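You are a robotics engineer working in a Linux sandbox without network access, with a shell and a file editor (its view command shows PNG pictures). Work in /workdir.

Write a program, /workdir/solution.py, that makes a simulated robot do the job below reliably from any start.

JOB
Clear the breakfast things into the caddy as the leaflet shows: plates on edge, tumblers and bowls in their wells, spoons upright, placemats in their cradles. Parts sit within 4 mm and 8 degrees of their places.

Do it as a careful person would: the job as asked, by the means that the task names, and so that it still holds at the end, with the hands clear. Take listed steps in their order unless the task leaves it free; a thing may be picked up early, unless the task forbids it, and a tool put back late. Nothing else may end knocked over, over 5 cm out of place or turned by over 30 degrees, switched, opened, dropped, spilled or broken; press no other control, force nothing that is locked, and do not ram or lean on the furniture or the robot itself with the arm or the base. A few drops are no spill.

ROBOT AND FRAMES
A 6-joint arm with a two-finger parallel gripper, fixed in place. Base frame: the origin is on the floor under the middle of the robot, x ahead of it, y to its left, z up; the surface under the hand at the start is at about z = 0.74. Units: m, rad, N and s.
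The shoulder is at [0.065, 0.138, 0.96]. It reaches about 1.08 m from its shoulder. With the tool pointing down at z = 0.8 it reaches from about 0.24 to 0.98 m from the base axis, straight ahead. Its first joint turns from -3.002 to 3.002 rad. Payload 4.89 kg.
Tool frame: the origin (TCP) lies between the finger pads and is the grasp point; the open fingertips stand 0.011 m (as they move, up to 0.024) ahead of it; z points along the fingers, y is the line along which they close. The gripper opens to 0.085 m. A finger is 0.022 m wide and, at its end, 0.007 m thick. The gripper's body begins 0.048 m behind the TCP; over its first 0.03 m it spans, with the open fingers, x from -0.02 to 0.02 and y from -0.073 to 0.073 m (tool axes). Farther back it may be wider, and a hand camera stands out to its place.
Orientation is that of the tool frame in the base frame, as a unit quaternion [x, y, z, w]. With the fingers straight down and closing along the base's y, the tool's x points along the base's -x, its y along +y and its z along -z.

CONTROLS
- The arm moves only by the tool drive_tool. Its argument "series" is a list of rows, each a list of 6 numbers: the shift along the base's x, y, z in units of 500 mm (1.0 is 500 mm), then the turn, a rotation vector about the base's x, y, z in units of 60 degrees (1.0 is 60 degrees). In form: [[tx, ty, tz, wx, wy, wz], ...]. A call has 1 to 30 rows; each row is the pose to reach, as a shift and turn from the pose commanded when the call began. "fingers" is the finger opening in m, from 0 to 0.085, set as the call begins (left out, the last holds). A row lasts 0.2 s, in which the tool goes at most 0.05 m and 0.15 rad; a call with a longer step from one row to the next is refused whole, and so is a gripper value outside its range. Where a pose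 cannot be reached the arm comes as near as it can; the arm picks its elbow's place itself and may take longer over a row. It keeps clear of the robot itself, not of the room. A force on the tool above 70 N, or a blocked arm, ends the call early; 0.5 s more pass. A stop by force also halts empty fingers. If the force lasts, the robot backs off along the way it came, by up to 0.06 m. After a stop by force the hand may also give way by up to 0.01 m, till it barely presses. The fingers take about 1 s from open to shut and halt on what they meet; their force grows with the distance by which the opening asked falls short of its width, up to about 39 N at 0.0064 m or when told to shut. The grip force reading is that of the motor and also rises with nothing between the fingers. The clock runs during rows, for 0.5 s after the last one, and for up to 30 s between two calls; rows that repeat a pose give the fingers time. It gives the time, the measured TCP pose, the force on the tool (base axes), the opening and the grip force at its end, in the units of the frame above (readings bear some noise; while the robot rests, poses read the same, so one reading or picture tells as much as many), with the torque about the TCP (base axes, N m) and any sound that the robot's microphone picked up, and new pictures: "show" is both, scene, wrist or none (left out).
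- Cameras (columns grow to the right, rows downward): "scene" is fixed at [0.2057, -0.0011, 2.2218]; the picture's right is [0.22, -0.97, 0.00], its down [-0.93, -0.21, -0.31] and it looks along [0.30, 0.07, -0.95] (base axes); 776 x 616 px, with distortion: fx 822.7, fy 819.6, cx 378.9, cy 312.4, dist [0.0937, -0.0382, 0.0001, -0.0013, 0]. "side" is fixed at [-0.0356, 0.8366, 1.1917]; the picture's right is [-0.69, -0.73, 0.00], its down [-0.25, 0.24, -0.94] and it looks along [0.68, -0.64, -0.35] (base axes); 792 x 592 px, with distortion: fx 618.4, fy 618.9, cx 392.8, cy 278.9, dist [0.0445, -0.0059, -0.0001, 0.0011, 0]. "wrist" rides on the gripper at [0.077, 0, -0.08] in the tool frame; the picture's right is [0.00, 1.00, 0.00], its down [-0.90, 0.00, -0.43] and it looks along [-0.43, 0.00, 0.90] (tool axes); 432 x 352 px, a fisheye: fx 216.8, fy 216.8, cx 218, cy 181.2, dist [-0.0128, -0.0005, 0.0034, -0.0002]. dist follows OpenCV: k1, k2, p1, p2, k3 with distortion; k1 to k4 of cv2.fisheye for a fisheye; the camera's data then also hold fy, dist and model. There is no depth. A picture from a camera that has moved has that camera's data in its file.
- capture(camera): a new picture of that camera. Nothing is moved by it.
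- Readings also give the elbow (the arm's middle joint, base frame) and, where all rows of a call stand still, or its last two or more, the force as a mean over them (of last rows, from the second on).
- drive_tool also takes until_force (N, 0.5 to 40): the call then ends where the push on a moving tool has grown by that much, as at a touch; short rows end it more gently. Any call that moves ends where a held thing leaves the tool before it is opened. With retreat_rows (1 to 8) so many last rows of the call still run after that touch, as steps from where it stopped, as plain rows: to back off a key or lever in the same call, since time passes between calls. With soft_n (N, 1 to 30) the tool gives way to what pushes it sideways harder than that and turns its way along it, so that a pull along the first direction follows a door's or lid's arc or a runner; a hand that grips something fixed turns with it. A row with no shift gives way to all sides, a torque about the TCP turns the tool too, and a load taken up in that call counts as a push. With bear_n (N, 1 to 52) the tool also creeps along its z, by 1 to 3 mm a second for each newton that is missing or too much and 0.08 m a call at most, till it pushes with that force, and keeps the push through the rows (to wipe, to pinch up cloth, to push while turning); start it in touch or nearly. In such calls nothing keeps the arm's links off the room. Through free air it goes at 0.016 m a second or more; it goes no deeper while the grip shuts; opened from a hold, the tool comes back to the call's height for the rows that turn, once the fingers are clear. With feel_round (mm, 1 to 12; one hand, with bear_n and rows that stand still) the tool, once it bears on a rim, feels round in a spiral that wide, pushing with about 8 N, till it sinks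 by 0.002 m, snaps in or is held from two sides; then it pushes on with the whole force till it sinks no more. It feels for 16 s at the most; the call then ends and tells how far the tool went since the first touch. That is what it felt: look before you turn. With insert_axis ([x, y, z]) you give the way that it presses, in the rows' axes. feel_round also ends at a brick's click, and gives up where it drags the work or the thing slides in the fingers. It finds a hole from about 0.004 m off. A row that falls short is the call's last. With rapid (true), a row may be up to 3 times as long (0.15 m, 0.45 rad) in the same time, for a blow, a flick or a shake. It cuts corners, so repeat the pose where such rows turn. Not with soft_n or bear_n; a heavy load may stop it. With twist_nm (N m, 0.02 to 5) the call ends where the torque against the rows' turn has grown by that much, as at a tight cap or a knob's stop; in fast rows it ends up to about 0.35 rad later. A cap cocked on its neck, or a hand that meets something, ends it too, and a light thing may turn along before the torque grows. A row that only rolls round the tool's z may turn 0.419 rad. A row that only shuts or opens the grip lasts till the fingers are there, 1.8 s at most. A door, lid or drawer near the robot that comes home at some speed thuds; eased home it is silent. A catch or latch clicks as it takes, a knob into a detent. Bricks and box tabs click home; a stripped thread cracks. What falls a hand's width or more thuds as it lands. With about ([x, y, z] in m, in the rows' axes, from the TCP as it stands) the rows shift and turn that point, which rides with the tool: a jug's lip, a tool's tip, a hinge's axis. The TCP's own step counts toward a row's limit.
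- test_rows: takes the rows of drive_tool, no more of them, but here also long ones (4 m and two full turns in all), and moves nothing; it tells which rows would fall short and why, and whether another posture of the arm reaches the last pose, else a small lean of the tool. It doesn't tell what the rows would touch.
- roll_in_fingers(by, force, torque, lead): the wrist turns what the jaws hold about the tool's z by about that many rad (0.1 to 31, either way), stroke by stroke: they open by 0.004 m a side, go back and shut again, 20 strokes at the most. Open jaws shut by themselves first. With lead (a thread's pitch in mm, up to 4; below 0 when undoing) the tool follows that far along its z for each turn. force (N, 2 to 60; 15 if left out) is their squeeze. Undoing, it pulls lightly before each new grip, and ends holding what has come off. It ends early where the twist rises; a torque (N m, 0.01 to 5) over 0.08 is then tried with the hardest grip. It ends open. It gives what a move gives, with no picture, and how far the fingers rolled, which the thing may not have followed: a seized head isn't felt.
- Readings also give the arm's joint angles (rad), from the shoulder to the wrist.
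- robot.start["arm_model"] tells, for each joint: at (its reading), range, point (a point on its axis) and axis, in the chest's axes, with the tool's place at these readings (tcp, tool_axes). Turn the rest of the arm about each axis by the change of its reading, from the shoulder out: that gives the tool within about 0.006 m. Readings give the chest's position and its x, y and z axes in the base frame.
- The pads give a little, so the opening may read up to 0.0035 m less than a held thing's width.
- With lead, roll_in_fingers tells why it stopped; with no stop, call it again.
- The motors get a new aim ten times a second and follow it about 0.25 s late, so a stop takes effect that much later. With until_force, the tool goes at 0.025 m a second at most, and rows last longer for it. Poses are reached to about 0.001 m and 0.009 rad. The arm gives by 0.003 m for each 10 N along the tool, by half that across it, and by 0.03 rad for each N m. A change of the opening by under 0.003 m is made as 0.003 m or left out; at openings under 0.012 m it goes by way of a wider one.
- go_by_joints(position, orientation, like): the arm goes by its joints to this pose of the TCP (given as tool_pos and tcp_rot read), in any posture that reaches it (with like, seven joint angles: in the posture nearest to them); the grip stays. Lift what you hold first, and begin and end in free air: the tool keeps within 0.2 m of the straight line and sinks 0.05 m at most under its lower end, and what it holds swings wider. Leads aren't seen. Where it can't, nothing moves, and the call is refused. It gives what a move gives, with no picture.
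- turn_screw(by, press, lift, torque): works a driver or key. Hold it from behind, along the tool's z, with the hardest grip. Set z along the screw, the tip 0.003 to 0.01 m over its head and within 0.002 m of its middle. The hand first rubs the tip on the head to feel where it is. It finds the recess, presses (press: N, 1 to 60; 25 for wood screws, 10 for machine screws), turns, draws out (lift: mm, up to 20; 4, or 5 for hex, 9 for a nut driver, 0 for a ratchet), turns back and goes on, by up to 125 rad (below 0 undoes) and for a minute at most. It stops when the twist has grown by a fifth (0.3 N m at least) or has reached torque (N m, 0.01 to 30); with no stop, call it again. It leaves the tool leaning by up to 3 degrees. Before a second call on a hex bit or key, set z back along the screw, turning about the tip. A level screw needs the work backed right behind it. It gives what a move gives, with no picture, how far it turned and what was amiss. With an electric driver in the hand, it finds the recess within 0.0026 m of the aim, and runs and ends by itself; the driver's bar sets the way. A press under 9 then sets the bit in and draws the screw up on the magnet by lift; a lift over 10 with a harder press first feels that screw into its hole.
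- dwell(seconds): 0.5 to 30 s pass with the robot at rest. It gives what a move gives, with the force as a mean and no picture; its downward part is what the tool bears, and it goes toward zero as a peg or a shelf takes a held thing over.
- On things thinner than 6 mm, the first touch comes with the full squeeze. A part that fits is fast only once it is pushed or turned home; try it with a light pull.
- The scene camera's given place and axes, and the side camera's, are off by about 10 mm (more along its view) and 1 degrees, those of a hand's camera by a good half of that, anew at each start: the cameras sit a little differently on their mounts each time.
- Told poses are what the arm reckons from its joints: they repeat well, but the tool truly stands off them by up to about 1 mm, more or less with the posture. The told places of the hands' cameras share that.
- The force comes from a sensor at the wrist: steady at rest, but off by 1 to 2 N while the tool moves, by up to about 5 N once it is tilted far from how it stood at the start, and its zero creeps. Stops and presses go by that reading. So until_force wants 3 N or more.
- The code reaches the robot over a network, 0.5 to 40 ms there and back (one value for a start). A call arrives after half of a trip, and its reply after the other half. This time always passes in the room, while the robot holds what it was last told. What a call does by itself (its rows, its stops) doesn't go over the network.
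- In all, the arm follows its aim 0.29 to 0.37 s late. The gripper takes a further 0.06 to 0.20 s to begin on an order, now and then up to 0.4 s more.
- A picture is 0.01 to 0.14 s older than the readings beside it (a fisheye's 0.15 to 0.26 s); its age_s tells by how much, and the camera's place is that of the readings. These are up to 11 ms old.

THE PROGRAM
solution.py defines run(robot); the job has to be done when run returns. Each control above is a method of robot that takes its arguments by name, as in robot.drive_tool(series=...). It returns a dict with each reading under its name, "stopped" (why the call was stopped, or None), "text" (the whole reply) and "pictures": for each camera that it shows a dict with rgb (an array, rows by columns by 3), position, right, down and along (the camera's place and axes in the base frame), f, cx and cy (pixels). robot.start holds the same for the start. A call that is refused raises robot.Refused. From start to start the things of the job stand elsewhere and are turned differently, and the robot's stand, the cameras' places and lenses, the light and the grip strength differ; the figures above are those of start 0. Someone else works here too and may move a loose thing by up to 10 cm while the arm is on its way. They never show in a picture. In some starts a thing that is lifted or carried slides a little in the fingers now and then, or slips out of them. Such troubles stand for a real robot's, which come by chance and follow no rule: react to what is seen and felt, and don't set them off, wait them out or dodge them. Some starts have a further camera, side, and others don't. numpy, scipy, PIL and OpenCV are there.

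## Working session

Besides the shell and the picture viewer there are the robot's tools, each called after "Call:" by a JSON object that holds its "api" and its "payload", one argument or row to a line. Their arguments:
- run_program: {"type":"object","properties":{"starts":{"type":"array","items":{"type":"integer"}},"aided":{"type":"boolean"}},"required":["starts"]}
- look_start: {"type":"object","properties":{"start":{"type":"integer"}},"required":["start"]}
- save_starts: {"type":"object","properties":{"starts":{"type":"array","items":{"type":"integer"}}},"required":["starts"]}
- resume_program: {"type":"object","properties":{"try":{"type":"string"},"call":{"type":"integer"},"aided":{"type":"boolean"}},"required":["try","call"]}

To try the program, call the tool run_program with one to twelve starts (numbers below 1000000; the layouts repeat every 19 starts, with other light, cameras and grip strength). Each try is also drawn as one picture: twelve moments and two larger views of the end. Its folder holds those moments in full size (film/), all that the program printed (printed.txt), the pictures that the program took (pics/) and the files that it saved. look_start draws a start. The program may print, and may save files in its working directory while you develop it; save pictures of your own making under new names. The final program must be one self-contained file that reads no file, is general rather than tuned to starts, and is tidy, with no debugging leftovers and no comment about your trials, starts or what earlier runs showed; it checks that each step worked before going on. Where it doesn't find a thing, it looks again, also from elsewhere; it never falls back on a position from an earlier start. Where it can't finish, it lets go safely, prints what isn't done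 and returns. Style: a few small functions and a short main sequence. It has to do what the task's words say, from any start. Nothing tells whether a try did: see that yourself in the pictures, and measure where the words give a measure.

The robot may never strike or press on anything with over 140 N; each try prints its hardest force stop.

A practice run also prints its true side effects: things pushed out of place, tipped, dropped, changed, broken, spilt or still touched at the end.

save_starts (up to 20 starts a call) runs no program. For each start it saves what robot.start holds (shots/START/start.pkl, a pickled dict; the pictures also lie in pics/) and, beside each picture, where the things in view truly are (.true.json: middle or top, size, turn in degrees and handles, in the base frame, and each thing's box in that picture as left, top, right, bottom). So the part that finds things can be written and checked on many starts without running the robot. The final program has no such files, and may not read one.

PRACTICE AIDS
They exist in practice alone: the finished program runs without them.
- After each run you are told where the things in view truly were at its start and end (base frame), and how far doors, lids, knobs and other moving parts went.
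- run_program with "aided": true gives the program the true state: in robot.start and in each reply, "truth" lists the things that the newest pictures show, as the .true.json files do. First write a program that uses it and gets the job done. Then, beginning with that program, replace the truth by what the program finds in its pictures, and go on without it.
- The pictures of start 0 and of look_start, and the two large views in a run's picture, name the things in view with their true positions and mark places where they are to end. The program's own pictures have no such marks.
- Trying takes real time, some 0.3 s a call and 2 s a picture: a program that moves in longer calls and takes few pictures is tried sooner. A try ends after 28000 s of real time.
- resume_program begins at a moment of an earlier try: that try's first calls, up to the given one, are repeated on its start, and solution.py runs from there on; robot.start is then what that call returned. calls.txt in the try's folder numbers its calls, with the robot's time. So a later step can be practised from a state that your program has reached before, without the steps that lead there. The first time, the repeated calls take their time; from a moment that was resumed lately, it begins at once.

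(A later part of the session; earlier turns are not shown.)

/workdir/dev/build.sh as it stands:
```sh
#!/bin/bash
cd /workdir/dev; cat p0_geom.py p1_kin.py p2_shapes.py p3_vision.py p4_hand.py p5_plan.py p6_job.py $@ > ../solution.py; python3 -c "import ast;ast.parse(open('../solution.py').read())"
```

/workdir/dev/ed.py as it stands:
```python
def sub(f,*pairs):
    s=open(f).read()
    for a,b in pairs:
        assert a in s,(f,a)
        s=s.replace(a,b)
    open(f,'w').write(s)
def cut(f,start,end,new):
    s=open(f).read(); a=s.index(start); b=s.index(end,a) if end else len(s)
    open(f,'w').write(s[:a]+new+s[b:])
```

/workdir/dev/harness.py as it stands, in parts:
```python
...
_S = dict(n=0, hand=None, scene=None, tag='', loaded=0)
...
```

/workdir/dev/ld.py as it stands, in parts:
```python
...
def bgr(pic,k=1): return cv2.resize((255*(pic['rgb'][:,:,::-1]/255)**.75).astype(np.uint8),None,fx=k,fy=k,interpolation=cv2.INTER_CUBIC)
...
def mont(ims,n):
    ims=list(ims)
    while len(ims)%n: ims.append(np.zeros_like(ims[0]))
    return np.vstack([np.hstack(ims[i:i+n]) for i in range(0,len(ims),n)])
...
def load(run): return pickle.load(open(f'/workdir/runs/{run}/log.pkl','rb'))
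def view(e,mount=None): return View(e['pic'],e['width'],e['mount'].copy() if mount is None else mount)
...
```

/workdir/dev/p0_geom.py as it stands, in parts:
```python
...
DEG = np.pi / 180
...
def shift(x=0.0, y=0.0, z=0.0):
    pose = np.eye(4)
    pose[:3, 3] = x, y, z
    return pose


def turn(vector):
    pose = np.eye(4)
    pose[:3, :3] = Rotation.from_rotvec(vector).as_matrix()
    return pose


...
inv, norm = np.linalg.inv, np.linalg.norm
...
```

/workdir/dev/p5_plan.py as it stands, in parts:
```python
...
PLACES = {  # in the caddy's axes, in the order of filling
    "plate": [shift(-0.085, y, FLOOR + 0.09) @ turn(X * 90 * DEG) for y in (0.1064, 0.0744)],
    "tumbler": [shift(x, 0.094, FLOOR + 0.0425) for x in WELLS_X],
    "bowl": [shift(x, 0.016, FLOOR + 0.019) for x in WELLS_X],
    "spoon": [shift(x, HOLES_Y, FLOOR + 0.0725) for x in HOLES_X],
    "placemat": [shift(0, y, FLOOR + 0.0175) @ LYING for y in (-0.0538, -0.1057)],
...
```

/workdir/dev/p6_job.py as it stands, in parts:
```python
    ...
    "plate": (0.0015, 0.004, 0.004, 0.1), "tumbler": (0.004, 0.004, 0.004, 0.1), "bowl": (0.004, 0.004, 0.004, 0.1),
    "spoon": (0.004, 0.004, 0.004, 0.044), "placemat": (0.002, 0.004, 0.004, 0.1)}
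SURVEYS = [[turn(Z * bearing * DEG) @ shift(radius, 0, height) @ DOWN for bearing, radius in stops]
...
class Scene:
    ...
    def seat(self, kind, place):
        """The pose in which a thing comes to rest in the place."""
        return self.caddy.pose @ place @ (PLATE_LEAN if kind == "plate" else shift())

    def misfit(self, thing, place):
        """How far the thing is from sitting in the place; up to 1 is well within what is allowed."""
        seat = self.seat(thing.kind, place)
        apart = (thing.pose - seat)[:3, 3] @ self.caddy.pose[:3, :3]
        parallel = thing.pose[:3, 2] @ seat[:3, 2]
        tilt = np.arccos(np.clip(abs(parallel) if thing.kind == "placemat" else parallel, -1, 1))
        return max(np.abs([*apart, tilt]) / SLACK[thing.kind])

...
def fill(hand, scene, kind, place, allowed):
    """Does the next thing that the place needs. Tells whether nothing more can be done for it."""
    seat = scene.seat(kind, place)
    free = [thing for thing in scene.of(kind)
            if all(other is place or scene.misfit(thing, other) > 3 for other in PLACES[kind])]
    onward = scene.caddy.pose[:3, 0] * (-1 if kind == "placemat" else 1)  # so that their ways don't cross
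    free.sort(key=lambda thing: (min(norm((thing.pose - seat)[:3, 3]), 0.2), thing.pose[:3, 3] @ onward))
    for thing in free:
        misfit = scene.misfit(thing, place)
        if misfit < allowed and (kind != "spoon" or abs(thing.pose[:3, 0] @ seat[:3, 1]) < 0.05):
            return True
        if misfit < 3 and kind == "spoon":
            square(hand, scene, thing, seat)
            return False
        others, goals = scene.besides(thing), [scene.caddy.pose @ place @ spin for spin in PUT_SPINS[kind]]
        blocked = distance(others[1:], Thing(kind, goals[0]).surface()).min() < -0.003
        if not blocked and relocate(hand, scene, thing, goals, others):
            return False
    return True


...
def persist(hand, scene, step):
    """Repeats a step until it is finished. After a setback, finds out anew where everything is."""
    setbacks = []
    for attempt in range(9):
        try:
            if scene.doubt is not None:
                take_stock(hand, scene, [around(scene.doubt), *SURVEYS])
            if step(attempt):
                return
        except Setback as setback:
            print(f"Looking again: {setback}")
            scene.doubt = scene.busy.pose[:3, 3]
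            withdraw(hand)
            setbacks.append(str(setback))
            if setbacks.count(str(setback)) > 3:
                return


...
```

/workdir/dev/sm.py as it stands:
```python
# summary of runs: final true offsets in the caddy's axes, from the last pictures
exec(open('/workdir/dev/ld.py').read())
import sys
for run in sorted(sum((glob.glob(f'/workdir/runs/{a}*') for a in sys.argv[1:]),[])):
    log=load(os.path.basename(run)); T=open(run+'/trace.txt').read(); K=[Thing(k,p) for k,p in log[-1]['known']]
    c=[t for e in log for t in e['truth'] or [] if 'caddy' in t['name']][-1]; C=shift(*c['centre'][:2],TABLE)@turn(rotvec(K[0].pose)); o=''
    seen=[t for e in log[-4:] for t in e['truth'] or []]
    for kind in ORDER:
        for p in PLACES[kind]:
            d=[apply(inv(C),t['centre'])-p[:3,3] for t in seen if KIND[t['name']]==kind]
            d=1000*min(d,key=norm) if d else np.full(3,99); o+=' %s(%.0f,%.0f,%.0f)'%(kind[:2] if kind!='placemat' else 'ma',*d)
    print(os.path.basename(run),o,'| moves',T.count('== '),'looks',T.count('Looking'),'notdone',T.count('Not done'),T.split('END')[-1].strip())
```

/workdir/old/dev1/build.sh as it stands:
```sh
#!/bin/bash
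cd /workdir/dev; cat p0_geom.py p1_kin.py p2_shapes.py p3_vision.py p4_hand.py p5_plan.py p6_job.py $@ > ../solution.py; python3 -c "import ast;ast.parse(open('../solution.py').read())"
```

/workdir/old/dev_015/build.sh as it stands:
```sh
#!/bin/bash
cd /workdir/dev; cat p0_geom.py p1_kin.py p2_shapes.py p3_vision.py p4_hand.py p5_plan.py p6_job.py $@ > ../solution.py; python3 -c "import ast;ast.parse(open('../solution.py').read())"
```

```bash
cd /workdir/dev; python3 - <<'E'
from ed import *
sub('p6_job.py',
('"spoon": (0.004, 0.004, 0.004, 0.044)','"spoon": (0.004, 0.004, 0.004, 0.037)'),
('''        misfit = scene.misfit(thing, place)
        if misfit < allowed and (kind != "spoon" or abs(thing.pose[:3, 0] @ seat[:3, 1]) < 0.05):
            return True
        if misfit < 3 and kind == "spoon":
''','''        if scene.misfit(thing, place) < allowed and (kind != "spoon" or abs(thing.pose[:3, 0] @ seat[:3, 1]) < 0.05):
            return True
        if thing.aspect == "standing" and norm((thing.pose - seat)[:3, 3]) < 0.012:
'''),
("for attempt in range(9):","for attempt in range(10):"))
E
./build.sh; python3 sm.py 015_start57 014_start45; export OMP_NUM_THREADS=1; (ROUTE=1 python3 t2.py 0 1 2 3 4 5 6 7 8 9 > /tmp/a.txt 2>&1 &  ROUTE=1 python3 t2.py 10 11 12 13 14 15 16 17 18 > /tmp/b.txt 2>&1; wait); cat /tmp/a.txt /tmp/b.txt
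```

```text
014_start45  pl(-1,3,-1) pl(2,3,-1) tu(2,0,-0) tu(1,0,-0) bo(2,-0,0) bo(-77,-0,0) sp(1,6,-0) sp(-0,6,1) ma(93,-51,16) ma(93,1,16) | moves 60 looks 11 notdone 3 t=3402 cpu=832
015_start57  pl(2,3,-1) pl(-0,4,-1) tu(-1,1,-0) tu(-1,0,-0) bo(0,-2,0) bo(-1,-0,0) sp(-2,1,-0) sp(2,4,1) ma(-0,1,-0) ma(-1,-1,-0) | moves 38 looks 25 notdone 0 t=2694 cpu=450
0:  | pl[l22] pl[l22] tu[l0] tu[l0] bo[l24] bo[l0] sp[l-39 r0 s0] Fsp[l20 r0 s0] sp[l-39 r0 s0] ma[l15 g44/5] ma[l0 g45/5]  27s
1:  | pl[l22] pl[l22] tu[l0] tu[l0] bo[l0] bo[l0] Fsp[l0 r0 s0] sp[l-39 r0 s0] sp[l-39 r0 s0] ma[l15 g44/5] ma[l0 g45/5]  29s
2:  | pl[l22] pl[l22] tu[l0] tu[l0] bo[l0] bo[l0] sp[l-39 r0 s0] Fsp[l0 r0 s0] sp[l-39 r0 s0] ma[l15 g44/5] ma[l0 g45/5]  29s
3:  Fsp[l-21 r21 s0] | pl[l22] pl[l22] tu[l0] tu[l0] bo[l0] bo[l0] sp[l-39 r0 s0] Fsp[l0 r10 s0] sp[l-39 r0 s0] ma[l15 g44/5] ma[l15 g44/5]  32s
4:  Fsp[l20 r-9 s0] | pl[l22] pl[l22] tu[l15] tu[l0] bo[l12] bo[l0] sp[l-39 r0 s0] sp[l-39 r0 s0] ma[l15 g44/5] ma[l0 g45/5]  27s
5:  | pl[l22] pl[l22] tu[l0] tu[l0] bo[l0] bo[l0] sp[l-39 r0 s0] sp[l-39 r0 s0] ma[l15 g44/5] ma[l0 g45/5]  23s
6:  | pl[l22] pl[l22] tu[l30] tu[l0] bo[l0] bo[l0] Fsp[l0 r0 s0] sp[l-39 r0 s0] Fsp[l0 r0 s0] sp[l-39 r0 s0] ma[l15 g44/5] ma[l0 g45/5]  29s
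7:  | pl[l22] pl[l22] tu[l0] tu[l0] bo[l0] bo[l0] Fsp[l-19 r0 s0] sp[l-39 r0 s0] sp[l-39 r0 s0] ma[l15 g44/5] ma[l0 g45/5]  27s
8:  | pl[l22] pl[l22] tu[l0] tu[l0] bo[l0] bo[l0] Fsp[l0 r10 s0] sp[l-39 r0 s0] sp[l-39 r0 s0] ma[l15 g44/5] ma[l0 g45/5]  30s
9:  | pl[l22] pl[l22] tu[l0] tu[l0] bo[l0] bo[l0] sp[l-39 r0 s0] Fsp[l0 r10 s0] sp[l-39 r0 s0] ma[l15 g44/5] ma[l0 g45/5]  30s
10:  | pl[l22] pl[l22] tu[l15] tu[l0] bo[l0] bo[l0] sp[l-39 r0 s0] sp[l-39 r0 s0] ma[l15 g44/5] ma[l0 g45/5]  23s
11:  | pl[l22] pl[l22] tu[l0] tu[l0] bo[l0] bo[l0] Fsp[l0 r10 s0] sp[l-39 r0 s0] sp[l-39 r0 s0] ma[l15 g44/5] ma[l0 g45/5]  30s
12:  | pl[l22] pl[l22] tu[l0] tu[l0] bo[l0] bo[l0] Fsp[l0 r0 s0] sp[l-39 r0 s0] Fsp[l0 r0 s0] sp[l-39 r0 s0] ma[l15 g44/5] ma[l0 g45/5]  32s
13:  Fbo[l12 g2/18] | pl[l22] pl[l22] tu[l0] tu[l0] bo[l0] bo[l0] Fsp[l-52 r0 s14] sp[l-39 r0 s0] Fsp[l0 r10 s0] sp[l-39 r0 s0] ma[l15 g44/5] ma[l15 g44/5]  40s
14:  | pl[l22] pl[l22] tu[l15] tu[l0] bo[l0] bo[l0] Fsp[l0 r0 s0] sp[l-39 r0 s0] Fsp[l0 r0 s0] sp[l-39 r0 s0] ma[l15 g44/5] ma[l0 g45/5]  34s
15:  | pl[l22] pl[l22] tu[l0] tu[l0] bo[l0] bo[l0] Fsp[l0 r0 s0] sp[l-39 r0 s0] Fsp[l0 r10 s0] sp[l-39 r0 s0] ma[l15 g44/5] ma[l0 g45/5]  29s
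16:  | pl[l22] pl[l22] tu[l0] tu[l0] bo[l0] bo[l0] Fsp[l0 r0 s0] sp[l-39 r0 s0] sp[l-39 r0 s0] ma[l15 g44/5] ma[l0 g45/5]  26s
17:  | pl[l22] pl[l22] tu[l0] tu[l0] bo[l0] bo[l0] Fsp[l0 r0 s0] sp[l-39 r0 s0] Fsp[l0 r0 s0] sp[l-39 r0 s0] ma[l15 g44/5] ma[l0 g45/5]  33s
18:  | pl[l22] pl[l22] tu[l0] tu[l0] bo[l0] bo[l0] Fsp[l0 r0 s0] sp[l-39 r0 s0] sp[l-39 r0 s0] ma[l15 g44/5] ma[l0 g45/5]  29s
```

```bash
cd /workdir/dev; cat > tip.py <<'E'

_sq, _cf = square, confirm
def square(hand, scene, spoon, seat):
    _S['sq'] = _S.get('sq', 0) + 1
    print('== square %d misfit %.2f' % (_S['sq'], min(scene.misfit(spoon, p) for p in PLACES['spoon'])))
    if _S['sq'] == 1:
        way = (45, 90, 135, 200, 20)[int(abs(hand.mount[0]) * 1e6) % 5]; _S['up'] = seat
        seat = seat @ shift(z=-0.0535) @ turn(turn(Z * way * DEG)[:3, 1] * 5.0 * DEG) @ shift(z=0.0535)
    _sq(hand, scene, spoon, seat)
    print('  misfit %.2f' % min(scene.misfit(spoon, p) for p in PLACES['spoon']))
def confirm(views, thing, screens):
    if 'up' in _S: thing.pose = _S.pop('up')
    return _cf(views, thing, screens)
E
./build.sh harness.py tip.py
```

```text
(no output)
```

Call:
{"api": "run_program", "payload": {
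  "starts": [107,112,113,114],
  "aided": true
}}

```text
start 107: the program ran to its end; ended at 736 s after 325 calls; force stops 0; side effects: none; picture: runs/028_start107/film.png
truly, at the start (base frame, m): clearing caddy middle [0.731, 0.068, 0.784], turned -88.0 degrees; breakfast plate middle [0.622, 0.377, 0.75], turned -88.0 degrees; steel curry bowl middle [0.778, 0.352, 0.759], turned -85.0 degrees; steel tumbler middle [0.783, 0.451, 0.782], turned -92.0 degrees; breakfast spoon middle [0.872, 0.384, 0.746], turned 79.0 degrees; rolled placemat middle [0.729, 0.563, 0.757], turned -16.0 degrees; breakfast plate middle [0.6, -0.235, 0.75], turned 89.0 degrees; steel curry bowl middle [0.759, -0.177, 0.759], turned -77.0 degrees; steel tumbler middle [0.776, -0.28, 0.782], turned 28.0 degrees; breakfast spoon middle [0.851, -0.247, 0.746], turned -92.0 degrees; rolled placemat middle [0.71, -0.418, 0.757], turned 17.0 degrees
truly, at the end (base frame, m): clearing caddy middle [0.731, 0.068, 0.784], turned -88.0 degrees; breakfast plate middle [0.837, 0.159, 0.841], turned -91.0 degrees; steel curry bowl middle [0.753, -0.068, 0.771], turned -83.0 degrees; steel tumbler middle [0.827, 0.014, 0.794], turned -89.0 degrees; breakfast spoon middle [0.733, 0.193, 0.824], turned 12.0 degrees; rolled placemat middle [0.626, 0.065, 0.769], turned -88.0 degrees; breakfast plate middle [0.805, 0.154, 0.841], turned 94.0 degrees; steel curry bowl middle [0.749, 0.011, 0.771], turned -78.0 degrees; steel tumbler middle [0.83, -0.064, 0.794], turned 27.0 degrees; breakfast spoon middle [0.737, 0.113, 0.824], turned 9.0 degrees; rolled placemat middle [0.679, 0.068, 0.769], turned 92.0 degrees; leaflet middle [1.023, 0.01, 0.873], turned -98.0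 degrees
{'Looking again: the fingers did not get hold of the bowl': 1}

start 112: the program ran to its end; ended at 734 s after 346 calls; force stops 0; side effects: none; picture: runs/028_start112/film.png
truly, at the start (base frame, m): clearing caddy middle [0.626, 0.039, 0.784], turned -169.0 degrees; breakfast plate middle [0.51, 0.325, 0.75], turned -92.0 degrees; steel curry bowl middle [0.681, 0.32, 0.759], turned -85.0 degrees; steel tumbler middle [0.572, 0.549, 0.782], turned 22.0 degrees; breakfast spoon middle [0.826, 0.298, 0.746], turned 62.0 degrees; rolled placemat middle [0.575, 0.462, 0.757], turned 0.0 degrees; breakfast plate middle [0.524, -0.302, 0.75], turned -90.0 degrees; steel curry bowl middle [0.689, -0.204, 0.759], turned -91.0 degrees; steel tumbler middle [0.673, -0.349, 0.782], turned -58.0 degrees; breakfast spoon middle [0.801, -0.312, 0.746], turned -89.0 degrees; rolled placemat middle [0.591, -0.458, 0.757], turned -10.0 degrees
truly, at the end (base frame, m): clearing caddy middle [0.626, 0.039, 0.784], turned -169.0 degrees; breakfast plate middle [0.73, -0.053, 0.841], turned -161.0 degrees; steel curry bowl middle [0.571, 0.013, 0.771], turned -89.0 degrees; steel tumbler middle [0.585, -0.066, 0.794], turned 17.0 degrees; breakfast spoon middle [0.75, 0.053, 0.824], turned -70.0 degrees; rolled placemat middle [0.606, 0.142, 0.769], turned 11.0 degrees; breakfast plate middle [0.723, -0.022, 0.841], turned 8.0 degrees; steel curry bowl middle [0.495, -0.003, 0.771], turned -94.0 degrees; steel tumbler middle [0.508, -0.078, 0.794], turned -63.0 degrees; breakfast spoon middle [0.671, 0.039, 0.824], turned -70.0 degrees; rolled placemat middle [0.617, 0.089, 0.769], turned 11.0 degrees; leaflet middle [0.945, -0.053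, 0.873], turned -88.0 degrees
{}

start 113: the program ran to its end; ended at 622 s after 272 calls; force stops 0; side effects: none; picture: runs/028_start113/film.png
truly, at the start (base frame, m): clearing caddy middle [0.623, 0.131, 0.784], turned -93.0 degrees; breakfast plate middle [0.525, 0.425, 0.75], turned -90.0 degrees; steel curry bowl middle [0.684, 0.414, 0.759], turned -9.0 degrees; steel tumbler middle [0.838, 0.401, 0.782], turned 64.0 degrees; breakfast spoon middle [0.765, 0.435, 0.746], turned 90.0 degrees; rolled placemat middle [0.554, 0.591, 0.757], turned 0.0 degrees; breakfast plate middle [0.525, -0.185, 0.75], turned -20.0 degrees; steel curry bowl middle [0.685, -0.135, 0.759], turned -90.0 degrees; steel tumbler middle [0.693, -0.248, 0.782], turned -86.0 degrees; breakfast spoon middle [0.758, -0.239, 0.746], turned -92.0 degrees; rolled placemat middle [0.598, -0.38, 0.757], turned 12.0 degrees
truly, at the end (base frame, m): clearing caddy middle [0.623, 0.131, 0.784], turned -93.0 degrees; breakfast plate middle [0.737, 0.211, 0.841], turned -94.0 degrees; steel curry bowl middle [0.637, 0.073, 0.771], turned -15.0 degrees; steel tumbler middle [0.714, 0.068, 0.794], turned 59.0 degrees; breakfast spoon middle [0.638, 0.255, 0.824], turned 6.0 degrees; rolled placemat middle [0.519, 0.139, 0.769], turned 87.0 degrees; breakfast plate middle [0.705, 0.211, 0.841], turned 86.0 degrees; steel curry bowl middle [0.633, -0.005, 0.771], turned -88.0 degrees; steel tumbler middle [0.71, -0.009, 0.794], turned -87.0 degrees; breakfast spoon middle [0.633, 0.177, 0.824], turned 2.0 degrees; rolled placemat middle [0.571, 0.135, 0.769], turned 87.0 degrees; leaflet middle [0.926, -0.064, 0.873], turned -87.0 degrees
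{}

start 114: the program ran to its end; ended at 622 s after 270 calls; force stops 0; side effects: none; picture: runs/028_start114/film.png
truly, at the start (base frame, m): clearing caddy middle [0.636, 0.168, 0.784], turned 175.0 degrees; breakfast plate middle [0.582, 0.428, 0.75], turned -86.0 degrees; steel curry bowl middle [0.924, 0.411, 0.759], turned 92.0 degrees; steel tumbler middle [0.727, 0.485, 0.782], turned -95.0 degrees; breakfast spoon middle [0.838, 0.447, 0.746], turned 76.0 degrees; rolled placemat middle [0.709, 0.597, 0.757], turned -6.0 degrees; breakfast plate middle [0.551, -0.155, 0.75], turned -119.0 degrees; steel curry bowl middle [0.734, -0.141, 0.759], turned -106.0 degrees; steel tumbler middle [0.816, -0.04, 0.782], turned -40.0 degrees; breakfast spoon middle [0.836, -0.219, 0.746], turned -101.0 degrees; rolled placemat middle [0.628, -0.357, 0.757], turned 10.0 degrees
truly, at the end (base frame, m): clearing caddy middle [0.636, 0.168, 0.784], turned 175.0 degrees; breakfast plate middle [0.714, 0.084, 0.841], turned -180.0 degrees; steel curry bowl middle [0.577, 0.159, 0.771], turned 42.0 degrees; steel tumbler middle [0.492, 0.086, 0.794], turned -101.0 degrees; breakfast spoon middle [0.68, 0.157, 0.824], turned -84.0 degrees; rolled placemat middle [0.642, 0.22, 0.769], turned -5.0 degrees; breakfast plate middle [0.713, 0.052, 0.841], turned -168.0 degrees; steel curry bowl middle [0.499, 0.164, 0.771], turned -111.0 degrees; steel tumbler middle [0.571, 0.079, 0.794], turned -41.0 degrees; breakfast spoon middle [0.759, 0.149, 0.824], turned -86.0 degrees; rolled placemat middle [0.646, 0.273, 0.769], turned -5.0 degrees; leaflet middle [0.998, 0.002, 0.873], turned -85.0 degrees
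{}
```

```bash
cd /workdir/dev; ./build.sh; python3 sm.py 028; for r in 107 112 113 114; do echo $r; grep -A8 "== square" ../runs/028_start$r/trace.txt | grep -E "square|^  misfit" | cut -c1-130; grep -A14 "== plate" ../runs/028_start$r/trace.txt | grep -E "^  misfit" | tr '\n' ' '; echo; done; python3 ev.py 028_start107; cat > spy.py <<'E'
exec(open('/workdir/dev/ld.py').read())
import sys
for run in sys.argv[1:]:
    log=load(run); C=log[-1]['known'][0][1]
    print(run,[(t['tilt'],t['yaw']) for t in log[-1]['truth']+log[-2]['truth'] if 'spoon' in t['name']])
E
python3 spy.py 028_start107 028_start112 028_start113 028_start114
```

```text
028_start107  pl(-2,3,-1) pl(2,3,-1) tu(0,-0,-0) tu(-1,0,-0) bo(0,-0,0) bo(0,1,0) sp(-0,-0,-0) sp(-0,1,-0) ma(-2,2,-0) ma(-1,1,-0) | moves 17 looks 1 notdone 0 t=736 cpu=69
028_start112  pl(0,4,-1) pl(1,4,-1) tu(3,1,-0) tu(2,-1,-0) bo(1,-1,0) bo(0,0,0) sp(0,3,-0) sp(0,1,-0) ma(-1,3,-0) ma(0,1,-0) | moves 19 looks 0 notdone 0 t=734 cpu=60
028_start113  pl(-1,3,-1) pl(1,3,-1) tu(0,0,-0) tu(-1,1,-0) bo(-0,1,0) bo(-1,2,0) sp(-0,1,-0) sp(-2,0,-0) ma(-1,2,-0) ma(-2,1,-0) | moves 14 looks 0 notdone 0 t=622 cpu=54
028_start114  pl(-2,3,-1) pl(0,3,-1) tu(-0,0,-0) tu(0,0,-0) bo(1,-2,0) bo(-0,-0,0) sp(0,1,-0) sp(-0,0,-0) ma(-2,1,-0) ma(-1,0,-0) | moves 14 looks 0 notdone 0 t=622 cpu=50
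107
== square 1 misfit 0.00
    [pic 50 call 213 square]
    [pic 51 call 215 square]
  misfit 2.38
== square 2 misfit 2.38
    [pic 52 call 224 square]
    [pic 53 call 226 square]
  misfit 0.47
== square 3 misfit 0.00
    [pic 62 call 273 square]
    [pic 63 call 275 square]
  misfit 0.62
  misfit 1.34 [-2.  -0.1  0. ]   misfit 0.24 [-0.4 -0.1  0. ]   misfit 0.09 [-0.1 -0.3  0. ] 
112
== square 1 misfit 0.00
    [pic 51 call 222 square]
    [pic 52 call 224 square]
  misfit 2.37
== square 2 misfit 2.37
    [pic 53 call 233 square]
    [pic 54 call 235 square]
  misfit 0.51
== square 3 misfit 0.00
    [pic 63 call 282 square]
    [pic 64 call 284 square]
  misfit 0.99
  misfit 2.21 [ 3.3 -0.   0. ]   misfit 1.25 [-1.9 -0.3  0. ]   misfit 1.86 [-2.8 -0.1  0. ]   misfit 0.45 [-0.7 -0.2  0. ]   misfit 0.31 [ 0.5 -0.2  0. ] 
113
== square 1 misfit 0.00
    [pic 42 call 179 square]
    [pic 43 call 181 square]
  misfit 2.00
== square 2 misfit 2.00
    [pic 44 call 190 square]
    [pic 45 call 192 square]
  misfit 0.81
== square 3 misfit 0.00
    [pic 50 call 221 square]
    [pic 51 call 223 square]
  misfit 0.99
  misfit 0.00 [0. 0. 0.] 
114
== square 1 misfit 0.00
    [pic 38 call 160 square]
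    [pic 39 call 162 square]
  misfit 1.31
== square 2 misfit 1.31
    [pic 40 call 171 square]
    [pic 41 call 173 square]
  misfit 0.78
== square 3 misfit 0.00
    [pic 50 call 220 square]
    [pic 51 call 222 square]
  misfit 0.47
  misfit 0.62 [-0.9 -0.2  0. ] 
== bowl from [0.777 0.352 0.759] to [ 0.752 -0.067  0.771] opening 0.085  t=292 cpu=36
p33c134  fit confirm bowl n1 share 1.00 sight 1.00 moved [0.5 1.3 0. ] 0.0deg err [ 0.9 -0.9  0. ]
p33c134  fit confirm spoon n1 share 0.88 sight 1.00 moved [0.8 2.6 0. ] 0.5deg err [ 0.9 -0.3  0. ]
p33c134  fit confirm placemat n1 share 0.42 sight 0.46 moved [-4.9  6.2 -0. ] 1.8deg err [ 1.4 -3.2 -0.5]
Looking again: the fingers did not get hold of the bowl
028_start107 [(90, 12.0), (90, 9.0), (90, 12.0), (90, 9.0)]
028_start112 [(90, -70.0), (90, -70.0), (90, -70.0), (90, -70.0)]
028_start113 [(90, 6.0), (90, 2.0), (90, 6.0), (90, 2.0)]
028_start114 [(90, -84.0), (90, -86.0), (90, -84.0), (90, -86.0)]
```

```bash
cd /workdir/dev; cat > zs.py <<'E'
exec(open('/workdir/dev/ld.py').read())
ims=[]
for run,ids in (('028_start113',(44,45,50,51)),('028_start112',(53,54,63,64))):
    log=load(run)
    for i in ids:
        v=view(log[i]); im=bgr(v.lens,1)[130:225,180:256]; ims.append(cv2.resize(im,None,fx=4.4,fy=4.4,interpolation=cv2.INTER_CUBIC))
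a=mont(ims,4); cv2.imwrite('/workdir/v/a.png',a)
E
python3 zs.py; ls ../v | head -40; python3 - <<'E'
exec(open('/workdir/dev/ld.py').read())
im=cv2.imread('/workdir/runs/028_start114/pics/000_scene.png'); print(im.shape)
cv2.imwrite('/workdir/v/b.png',cv2.resize(cv2.imread('/workdir/shots/0/pics/000_scene.png')[60:245,345:615],None,fx=5,fy=5,interpolation=cv2.INTER_CUBIC))
E
```

```text
a.png
b.png
e021.txt
o1.txt
o2.txt
r1.pkl
r2.pkl
scene_0.png
scene_12.png
scene_18.png
scene_6.png
side_0.png
side_12.png
side_18.png
side_6.png
(616, 776, 3)
```

View /workdir/v/a.png

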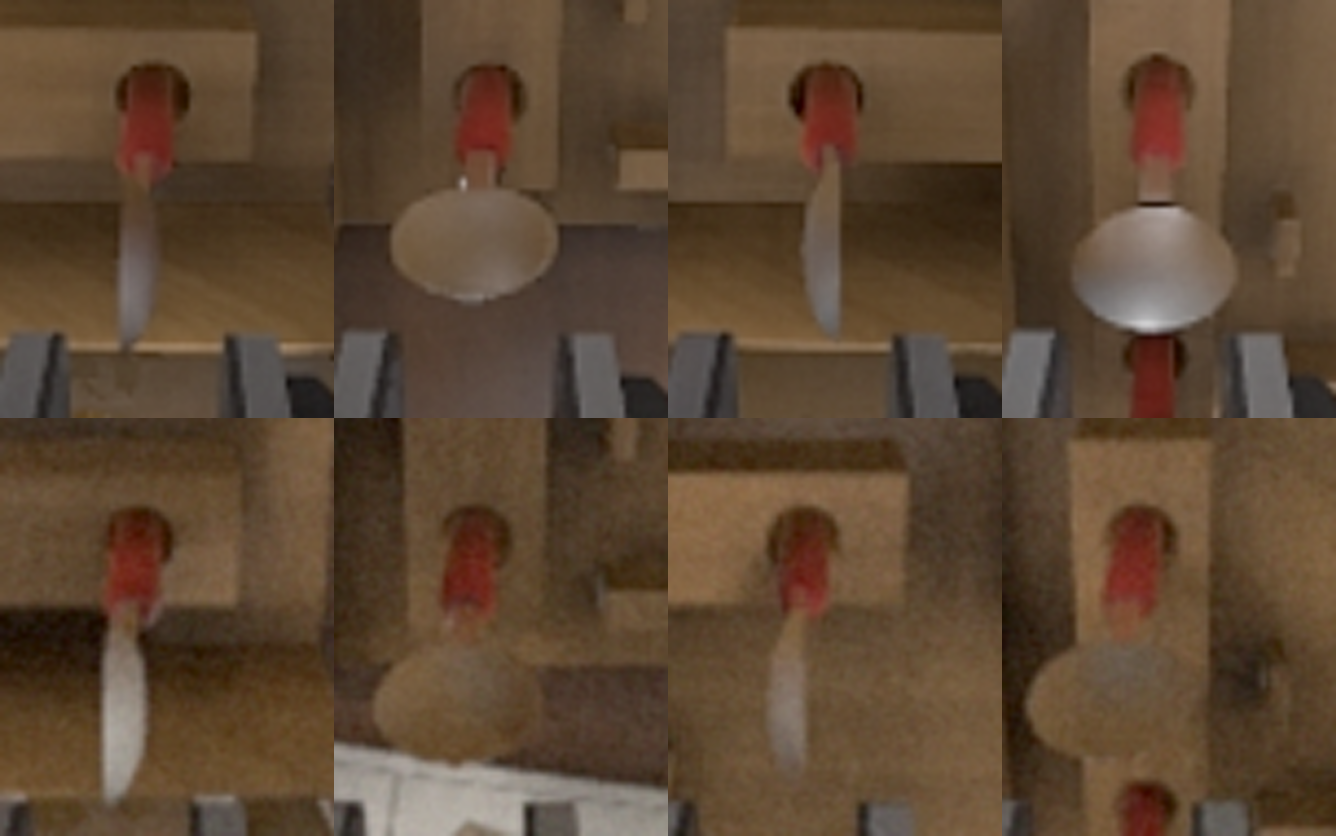

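View /workdir/v/b.png

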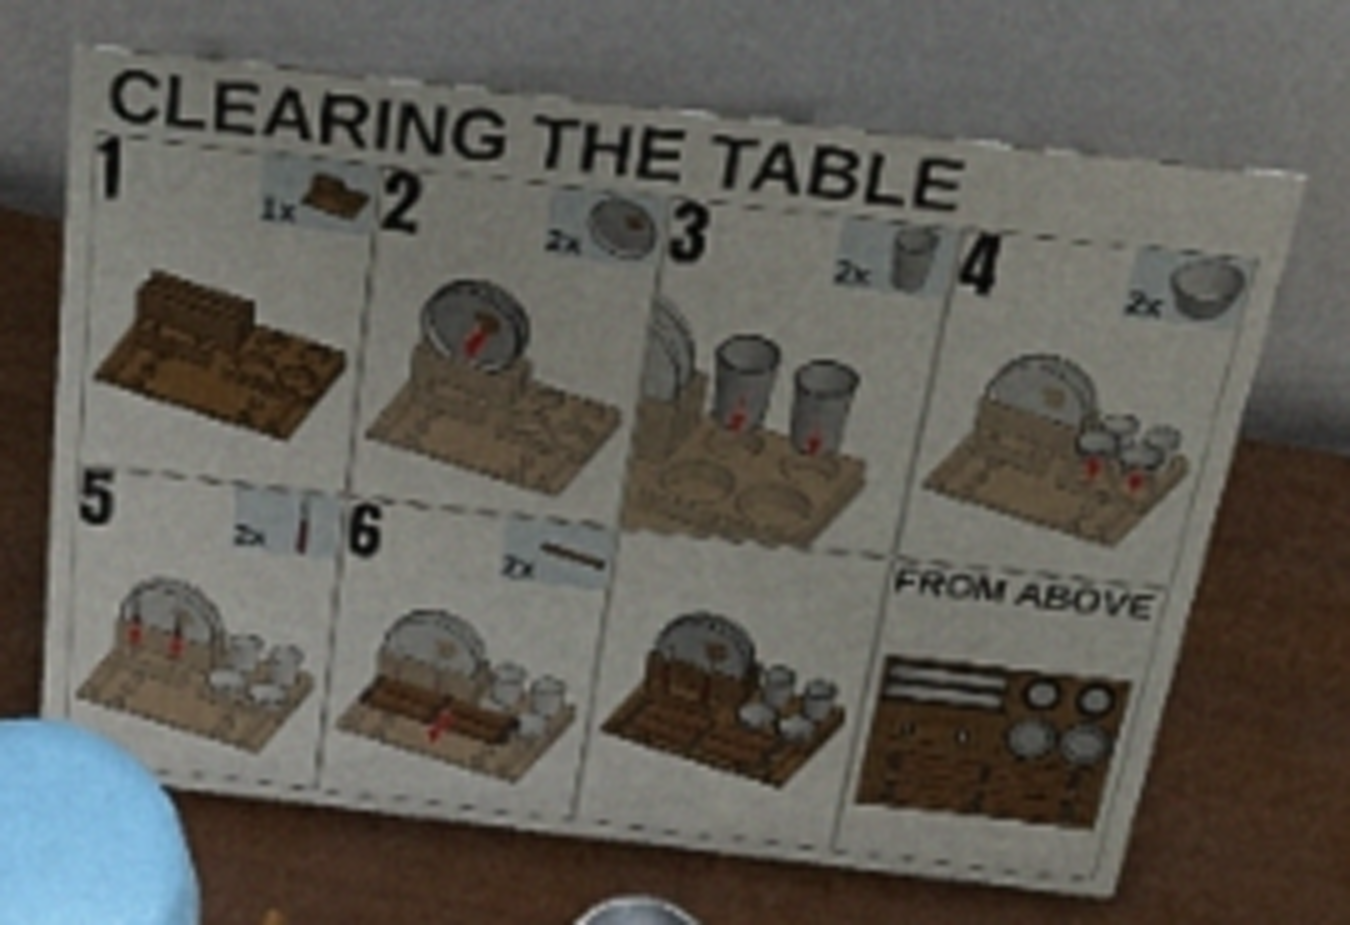

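```bash
cd /workdir && wc -l solution.py && cp solution.py old/solution_029.py && python3 -c "import ast;ast.parse(open('solution.py').read())" && grep -n "truth\|harness\|open(" solution.py | head; cat dev/ck.py
```

```text
1100 solution.py
# end lines (pasted) -> offsets in the caddy's axes, mm; the caddy's turn is told in whole degrees, so it is refined within +-0.5
exec(open('/workdir/dev/ld.py').read())
import sys
for l in open(sys.argv[1]):
    if not l.strip(): continue
    T=[(KIND[n.strip()],np.array(eval(c)),float(y)) for n,c,y in re.findall(r'([a-z ]+) middle (\[.*?\]), turned (\S+) deg',l)]
    def offs(dy):
        C=shift(*T[0][1][:2],TABLE)@turn(Z*(T[0][2]+dy)*DEG)
        return [(k,1000*min((apply(inv(C),c)-p[:3,3] for kk,c,_ in T if kk==k),key=norm)) for k in ORDER for p in PLACES[k]]
    dy=min(np.linspace(-.5,.5,11),key=lambda dy:sum((d[0]**2 if k=='plate' else d@d) for k,d in offs(dy)))
    print(l.split()[0],'%.1f'%dy,' '.join('%s %.1f'%(k[:3] if k!='placemat' else 'mat',norm(d)) for k,d in offs(dy)),'| plates',[d.round(1).tolist() for k,d in offs(dy)[:2]])
```

Call:
{"api": "run_program", "payload": {
  "starts": [115,116,117,118,126,127]
}}

```text
start 115: the program ran to its end; ended at 634 s after 276 calls; force stops 0; side effects: none; picture: runs/029_start115/film.png
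truly, at the start (base frame, m): clearing caddy middle [0.641, 0.028, 0.784], turned -90.0 degrees; breakfast plate middle [0.561, 0.326, 0.75], turned -89.0 degrees; steel curry bowl middle [0.725, 0.28, 0.759], turned -84.0 degrees; steel tumbler middle [0.572, 0.569, 0.782], turned -26.0 degrees; breakfast spoon middle [0.945, 0.208, 0.746], turned 71.0 degrees; rolled placemat middle [0.615, 0.47, 0.757], turned 0.0 degrees; breakfast plate middle [0.575, -0.285, 0.75], turned -20.0 degrees; steel curry bowl middle [0.735, -0.235, 0.759], turned -90.0 degrees; steel tumbler middle [0.749, -0.356, 0.782], turned -95.0 degrees; breakfast spoon middle [0.815, -0.296, 0.746], turned -94.0 degrees; rolled placemat middle [0.739, -0.453, 0.757], turned -7.0 degrees
truly, at the end (base frame, m): clearing caddy middle [0.641, 0.028, 0.784], turned -90.0 degrees; breakfast plate middle [0.749, 0.112, 0.841], turned -91.0 degrees; steel curry bowl middle [0.656, -0.03, 0.771], turned -26.0 degrees; steel tumbler middle [0.735, -0.029, 0.794], turned -26.0 degrees; breakfast spoon middle [0.647, 0.151, 0.824], turned 9.0 degrees; rolled placemat middle [0.535, 0.026, 0.769], turned -89.0 degrees; breakfast plate middle [0.717, 0.111, 0.841], turned 90.0 degrees; steel curry bowl middle [0.657, -0.108, 0.771], turned -91.0 degrees; steel tumbler middle [0.736, -0.108, 0.794], turned -95.0 degrees; breakfast spoon middle [0.647, 0.073, 0.824], turned 5.0 degrees; rolled placemat middle [0.587, 0.026, 0.769], turned 91.0 degrees; leaflet middle [0.979, -0.137, 0.873], turned -86.0 degrees

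start 116: the program ran to its end; ended at 664 s after 279 calls; force stops 0; side effects: none; picture: runs/029_start116/film.png
truly, at the start (base frame, m): clearing caddy middle [0.635, 0.035, 0.784], turned -89.0 degrees; breakfast plate middle [0.572, 0.329, 0.75], turned -90.0 degrees; steel curry bowl middle [0.914, 0.113, 0.759], turned 147.0 degrees; steel tumbler middle [0.877, 0.294, 0.782], turned -168.0 degrees; breakfast spoon middle [0.753, 0.343, 0.746], turned 112.0 degrees; rolled placemat middle [0.73, 0.512, 0.757], turned 6.0 degrees; breakfast plate middle [0.575, -0.285, 0.75], turned -20.0 degrees; steel curry bowl middle [0.735, -0.235, 0.759], turned -90.0 degrees; steel tumbler middle [0.744, -0.356, 0.782], turned -87.0 degrees; breakfast spoon middle [0.821, -0.201, 0.746], turned -75.0 degrees; rolled placemat middle [0.653, -0.433, 0.757], turned 0.0 degrees
truly, at the end (base frame, m): clearing caddy middle [0.635, 0.035, 0.784], turned -89.0 degrees; breakfast plate middle [0.742, 0.122, 0.841], turned -89.0 degrees; steel curry bowl middle [0.653, -0.022, 0.771], turned 150.0 degrees; steel tumbler middle [0.73, -0.021, 0.794], turned -157.0 degrees; breakfast spoon middle [0.639, 0.16, 0.824], turned 10.0 degrees; rolled placemat middle [0.53, 0.034, 0.769], turned 91.0 degrees; breakfast plate middle [0.71, 0.124, 0.841], turned -92.0 degrees; steel curry bowl middle [0.654, -0.101, 0.771], turned -87.0 degrees; steel tumbler middle [0.732, -0.098, 0.794], turned -86.0 degrees; breakfast spoon middle [0.643, 0.081, 0.824], turned 7.0 degrees; rolled placemat middle [0.582, 0.035, 0.769], turned 91.0 degrees; leaflet middle [1.003, -0.209, 0.873], turned -95.0 degrees
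Looking again: the tumbler has been moved

start 117: the program ran to its end; ended at 842 s after 355 calls; force stops 0; side effects: none; picture: runs/029_start117/film.png
truly, at the start (base frame, m): clearing caddy middle [0.723, 0.024, 0.784], turned -91.0 degrees; breakfast plate middle [0.657, 0.325, 0.75], turned -83.0 degrees; steel curry bowl middle [0.825, 0.315, 0.759], turned -34.0 degrees; steel tumbler middle [0.916, 0.191, 0.782], turned -162.0 degrees; breakfast spoon middle [1.023, 0.259, 0.746], turned 105.0 degrees; rolled placemat middle [0.805, 0.513, 0.757], turned -6.0 degrees; breakfast plate middle [0.675, -0.285, 0.75], turned -20.0 degrees; steel curry bowl middle [0.839, -0.214, 0.759], turned -86.0 degrees; steel tumbler middle [0.841, -0.371, 0.782], turned -104.0 degrees; breakfast spoon middle [0.933, -0.259, 0.746], turned -110.0 degrees; rolled placemat middle [0.755, -0.482, 0.757], turned 14.0 degrees
truly, at the end (base frame, m): clearing caddy middle [0.724, 0.024, 0.784], turned -91.0 degrees; breakfast plate middle [0.834, 0.108, 0.841], turned -99.0 degrees; steel curry bowl middle [0.739, -0.035, 0.771], turned 31.0 degrees; steel tumbler middle [0.817, -0.035, 0.794], turned 154.0 degrees; breakfast spoon middle [0.733, 0.148, 0.824], turned 9.0 degrees; rolled placemat middle [0.617, 0.025, 0.769], turned -91.0 degrees; breakfast plate middle [0.802, 0.106, 0.841], turned 85.0 degrees; steel curry bowl middle [0.737, -0.114, 0.771], turned -76.0 degrees; steel tumbler middle [0.816, -0.114, 0.794], turned -107.0 degrees; breakfast spoon middle [0.732, 0.067, 0.824], turned 2.0 degrees; rolled placemat middle [0.67, 0.025, 0.769], turned 89.0 degrees; leaflet middle [1.103, -0.152, 0.873], turned -85.0 degrees
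Looking again: stopped in row 16: the held thing left the tool; the commanded pose is now the measured one
Looking again: stopped in row 28: the held thing left the tool; the commanded pose is now the measured one

start 118: the program ran to its end; ended at 814 s after 356 calls; force stops 0; side effects: none; picture: runs/029_start118/film.png
truly, at the start (base frame, m): clearing caddy middle [0.71, 0.182, 0.784], turned -90.0 degrees; breakfast plate middle [0.636, 0.469, 0.75], turned -89.0 degrees; steel curry bowl middle [0.95, 0.258, 0.759], turned 8.0 degrees; steel tumbler middle [0.607, 0.711, 0.782], turned 129.0 degrees; breakfast spoon middle [0.955, 0.448, 0.746], turned 71.0 degrees; rolled placemat middle [0.648, 0.622, 0.757], turned 1.0 degrees; breakfast plate middle [0.625, -0.135, 0.75], turned -20.0 degrees; steel curry bowl middle [0.795, -0.088, 0.759], turned -88.0 degrees; steel tumbler middle [0.784, -0.199, 0.782], turned -95.0 degrees; breakfast spoon middle [0.881, -0.133, 0.746], turned -92.0 degrees; rolled placemat middle [0.708, -0.312, 0.757], turned 4.0 degrees
truly, at the end (base frame, m): clearing caddy middle [0.71, 0.182, 0.784], turned -90.0 degrees; breakfast plate middle [0.819, 0.267, 0.841], turned 113.0 degrees; steel curry bowl middle [0.727, 0.125, 0.771], turned -22.0 degrees; steel tumbler middle [0.804, 0.124, 0.794], turned 127.0 degrees; breakfast spoon middle [0.717, 0.307, 0.824], turned 10.0 degrees; rolled placemat middle [0.606, 0.183, 0.769], turned 91.0 degrees; breakfast plate middle [0.788, 0.267, 0.841], turned 87.0 degrees; steel curry bowl middle [0.727, 0.046, 0.771], turned -88.0 degrees; steel tumbler middle [0.805, 0.046, 0.794], turned -91.0 degrees; breakfast spoon middle [0.718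, 0.228, 0.824], turned 2.0 degrees; rolled placemat middle [0.658, 0.181, 0.769], turned 91.0 degrees; leaflet middle [1.057, -0.067, 0.873], turned -86.0 degrees
Looking again: stopped in row 12: the held thing left the tool; the commanded pose is now the measured one
Looking again: the bowl has been moved
Looking again: stopped in row 6: the held thing left the tool; the commanded pose is now the measured one

start 126: the program ran to its end; ended at 704 s after 310 calls; force stops 0; side effects: none; picture: runs/029_start126/film.png
truly, at the start (base frame, m): clearing caddy middle [0.731, 0.068, 0.784], turned -88.0 degrees; breakfast plate middle [0.622, 0.377, 0.75], turned -88.0 degrees; steel curry bowl middle [0.778, 0.352, 0.759], turned -85.0 degrees; steel tumbler middle [0.783, 0.451, 0.782], turned -92.0 degrees; breakfast spoon middle [0.872, 0.384, 0.746], turned 79.0 degrees; rolled placemat middle [0.729, 0.563, 0.757], turned -16.0 degrees; breakfast plate middle [0.6, -0.235, 0.75], turned 89.0 degrees; steel curry bowl middle [0.759, -0.177, 0.759], turned -77.0 degrees; steel tumbler middle [0.776, -0.28, 0.782], turned 28.0 degrees; breakfast spoon middle [0.851, -0.247, 0.746], turned -92.0 degrees; rolled placemat middle [0.71, -0.418, 0.757], turned 17.0 degrees
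truly, at the end (base frame, m): clearing caddy middle [0.731, 0.068, 0.784], turned -88.0 degrees; breakfast plate middle [0.838, 0.156, 0.841], turned -96.0 degrees; steel curry bowl middle [0.752, -0.067, 0.771], turned -83.0 degrees; steel tumbler middle [0.827, 0.014, 0.794], turned -90.0 degrees; breakfast spoon middle [0.734, 0.192, 0.824], turned 11.0 degrees; rolled placemat middle [0.625, 0.065, 0.769], turned -88.0 degrees; breakfast plate middle [0.806, 0.156, 0.841], turned 95.0 degrees; steel curry bowl middle [0.749, 0.011, 0.771], turned -77.0 degrees; steel tumbler middle [0.829, -0.065, 0.794], turned 31.0 degrees; breakfast spoon middle [0.736, 0.114, 0.825], turned -178.0 degrees; rolled placemat middle [0.678, 0.067, 0.769], turned 92.0 degrees; leaflet middle [1.023, 0.01, 0.873], turned -98.0 degrees

start 127: the program ran to its end; ended at 872 s after 366 calls; force stops 0; side effects: none; picture: runs/029_start127/film.png
truly, at the start (base frame, m): clearing caddy middle [0.758, 0.07, 0.784], turned -90.0 degrees; breakfast plate middle [0.681, 0.365, 0.75], turned -5.0 degrees; steel curry bowl middle [0.958, 0.169, 0.759], turned 167.0 degrees; steel tumbler middle [0.838, 0.352, 0.782], turned -114.0 degrees; breakfast spoon middle [0.95, 0.364, 0.746], turned 123.0 degrees; rolled placemat middle [0.831, 0.529, 0.757], turned 12.0 degrees; breakfast plate middle [0.675, -0.235, 0.75], turned -20.0 degrees; steel curry bowl middle [0.841, -0.213, 0.759], turned -91.0 degrees; steel tumbler middle [0.846, -0.325, 0.782], turned -91.0 degrees; breakfast spoon middle [0.949, -0.204, 0.746], turned -84.0 degrees; rolled placemat middle [0.769, -0.406, 0.757], turned -2.0 degrees
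truly, at the end (base frame, m): clearing caddy middle [0.757, 0.07, 0.784], turned -90.0 degrees; breakfast plate middle [0.867, 0.155, 0.841], turned -91.0 degrees; steel curry bowl middle [0.775, 0.012, 0.771], turned 148.0 degrees; steel tumbler middle [0.853, 0.013, 0.794], turned -112.0 degrees; breakfast spoon middle [0.765, 0.194, 0.824], turned 11.0 degrees; rolled placemat middle [0.651, 0.07, 0.769], turned 90.0 degrees; breakfast plate middle [0.835, 0.155, 0.841], turned 90.0 degrees; steel curry bowl middle [0.775, -0.067, 0.771], turned -88.0 degrees; steel tumbler middle [0.851, -0.065, 0.794], turned -91.0 degrees; breakfast spoon middle [0.765, 0.115, 0.824], turned 4.0 degrees; rolled placemat middle [0.706, 0.07, 0.769], turned 90.0 degrees; leaflet middle [1.1, -0.105, 0.873], turned -93.0 degrees
Looking again: the fingers did not get hold of the bowl
Looking again: the fingers did not get hold of the tumbler
```

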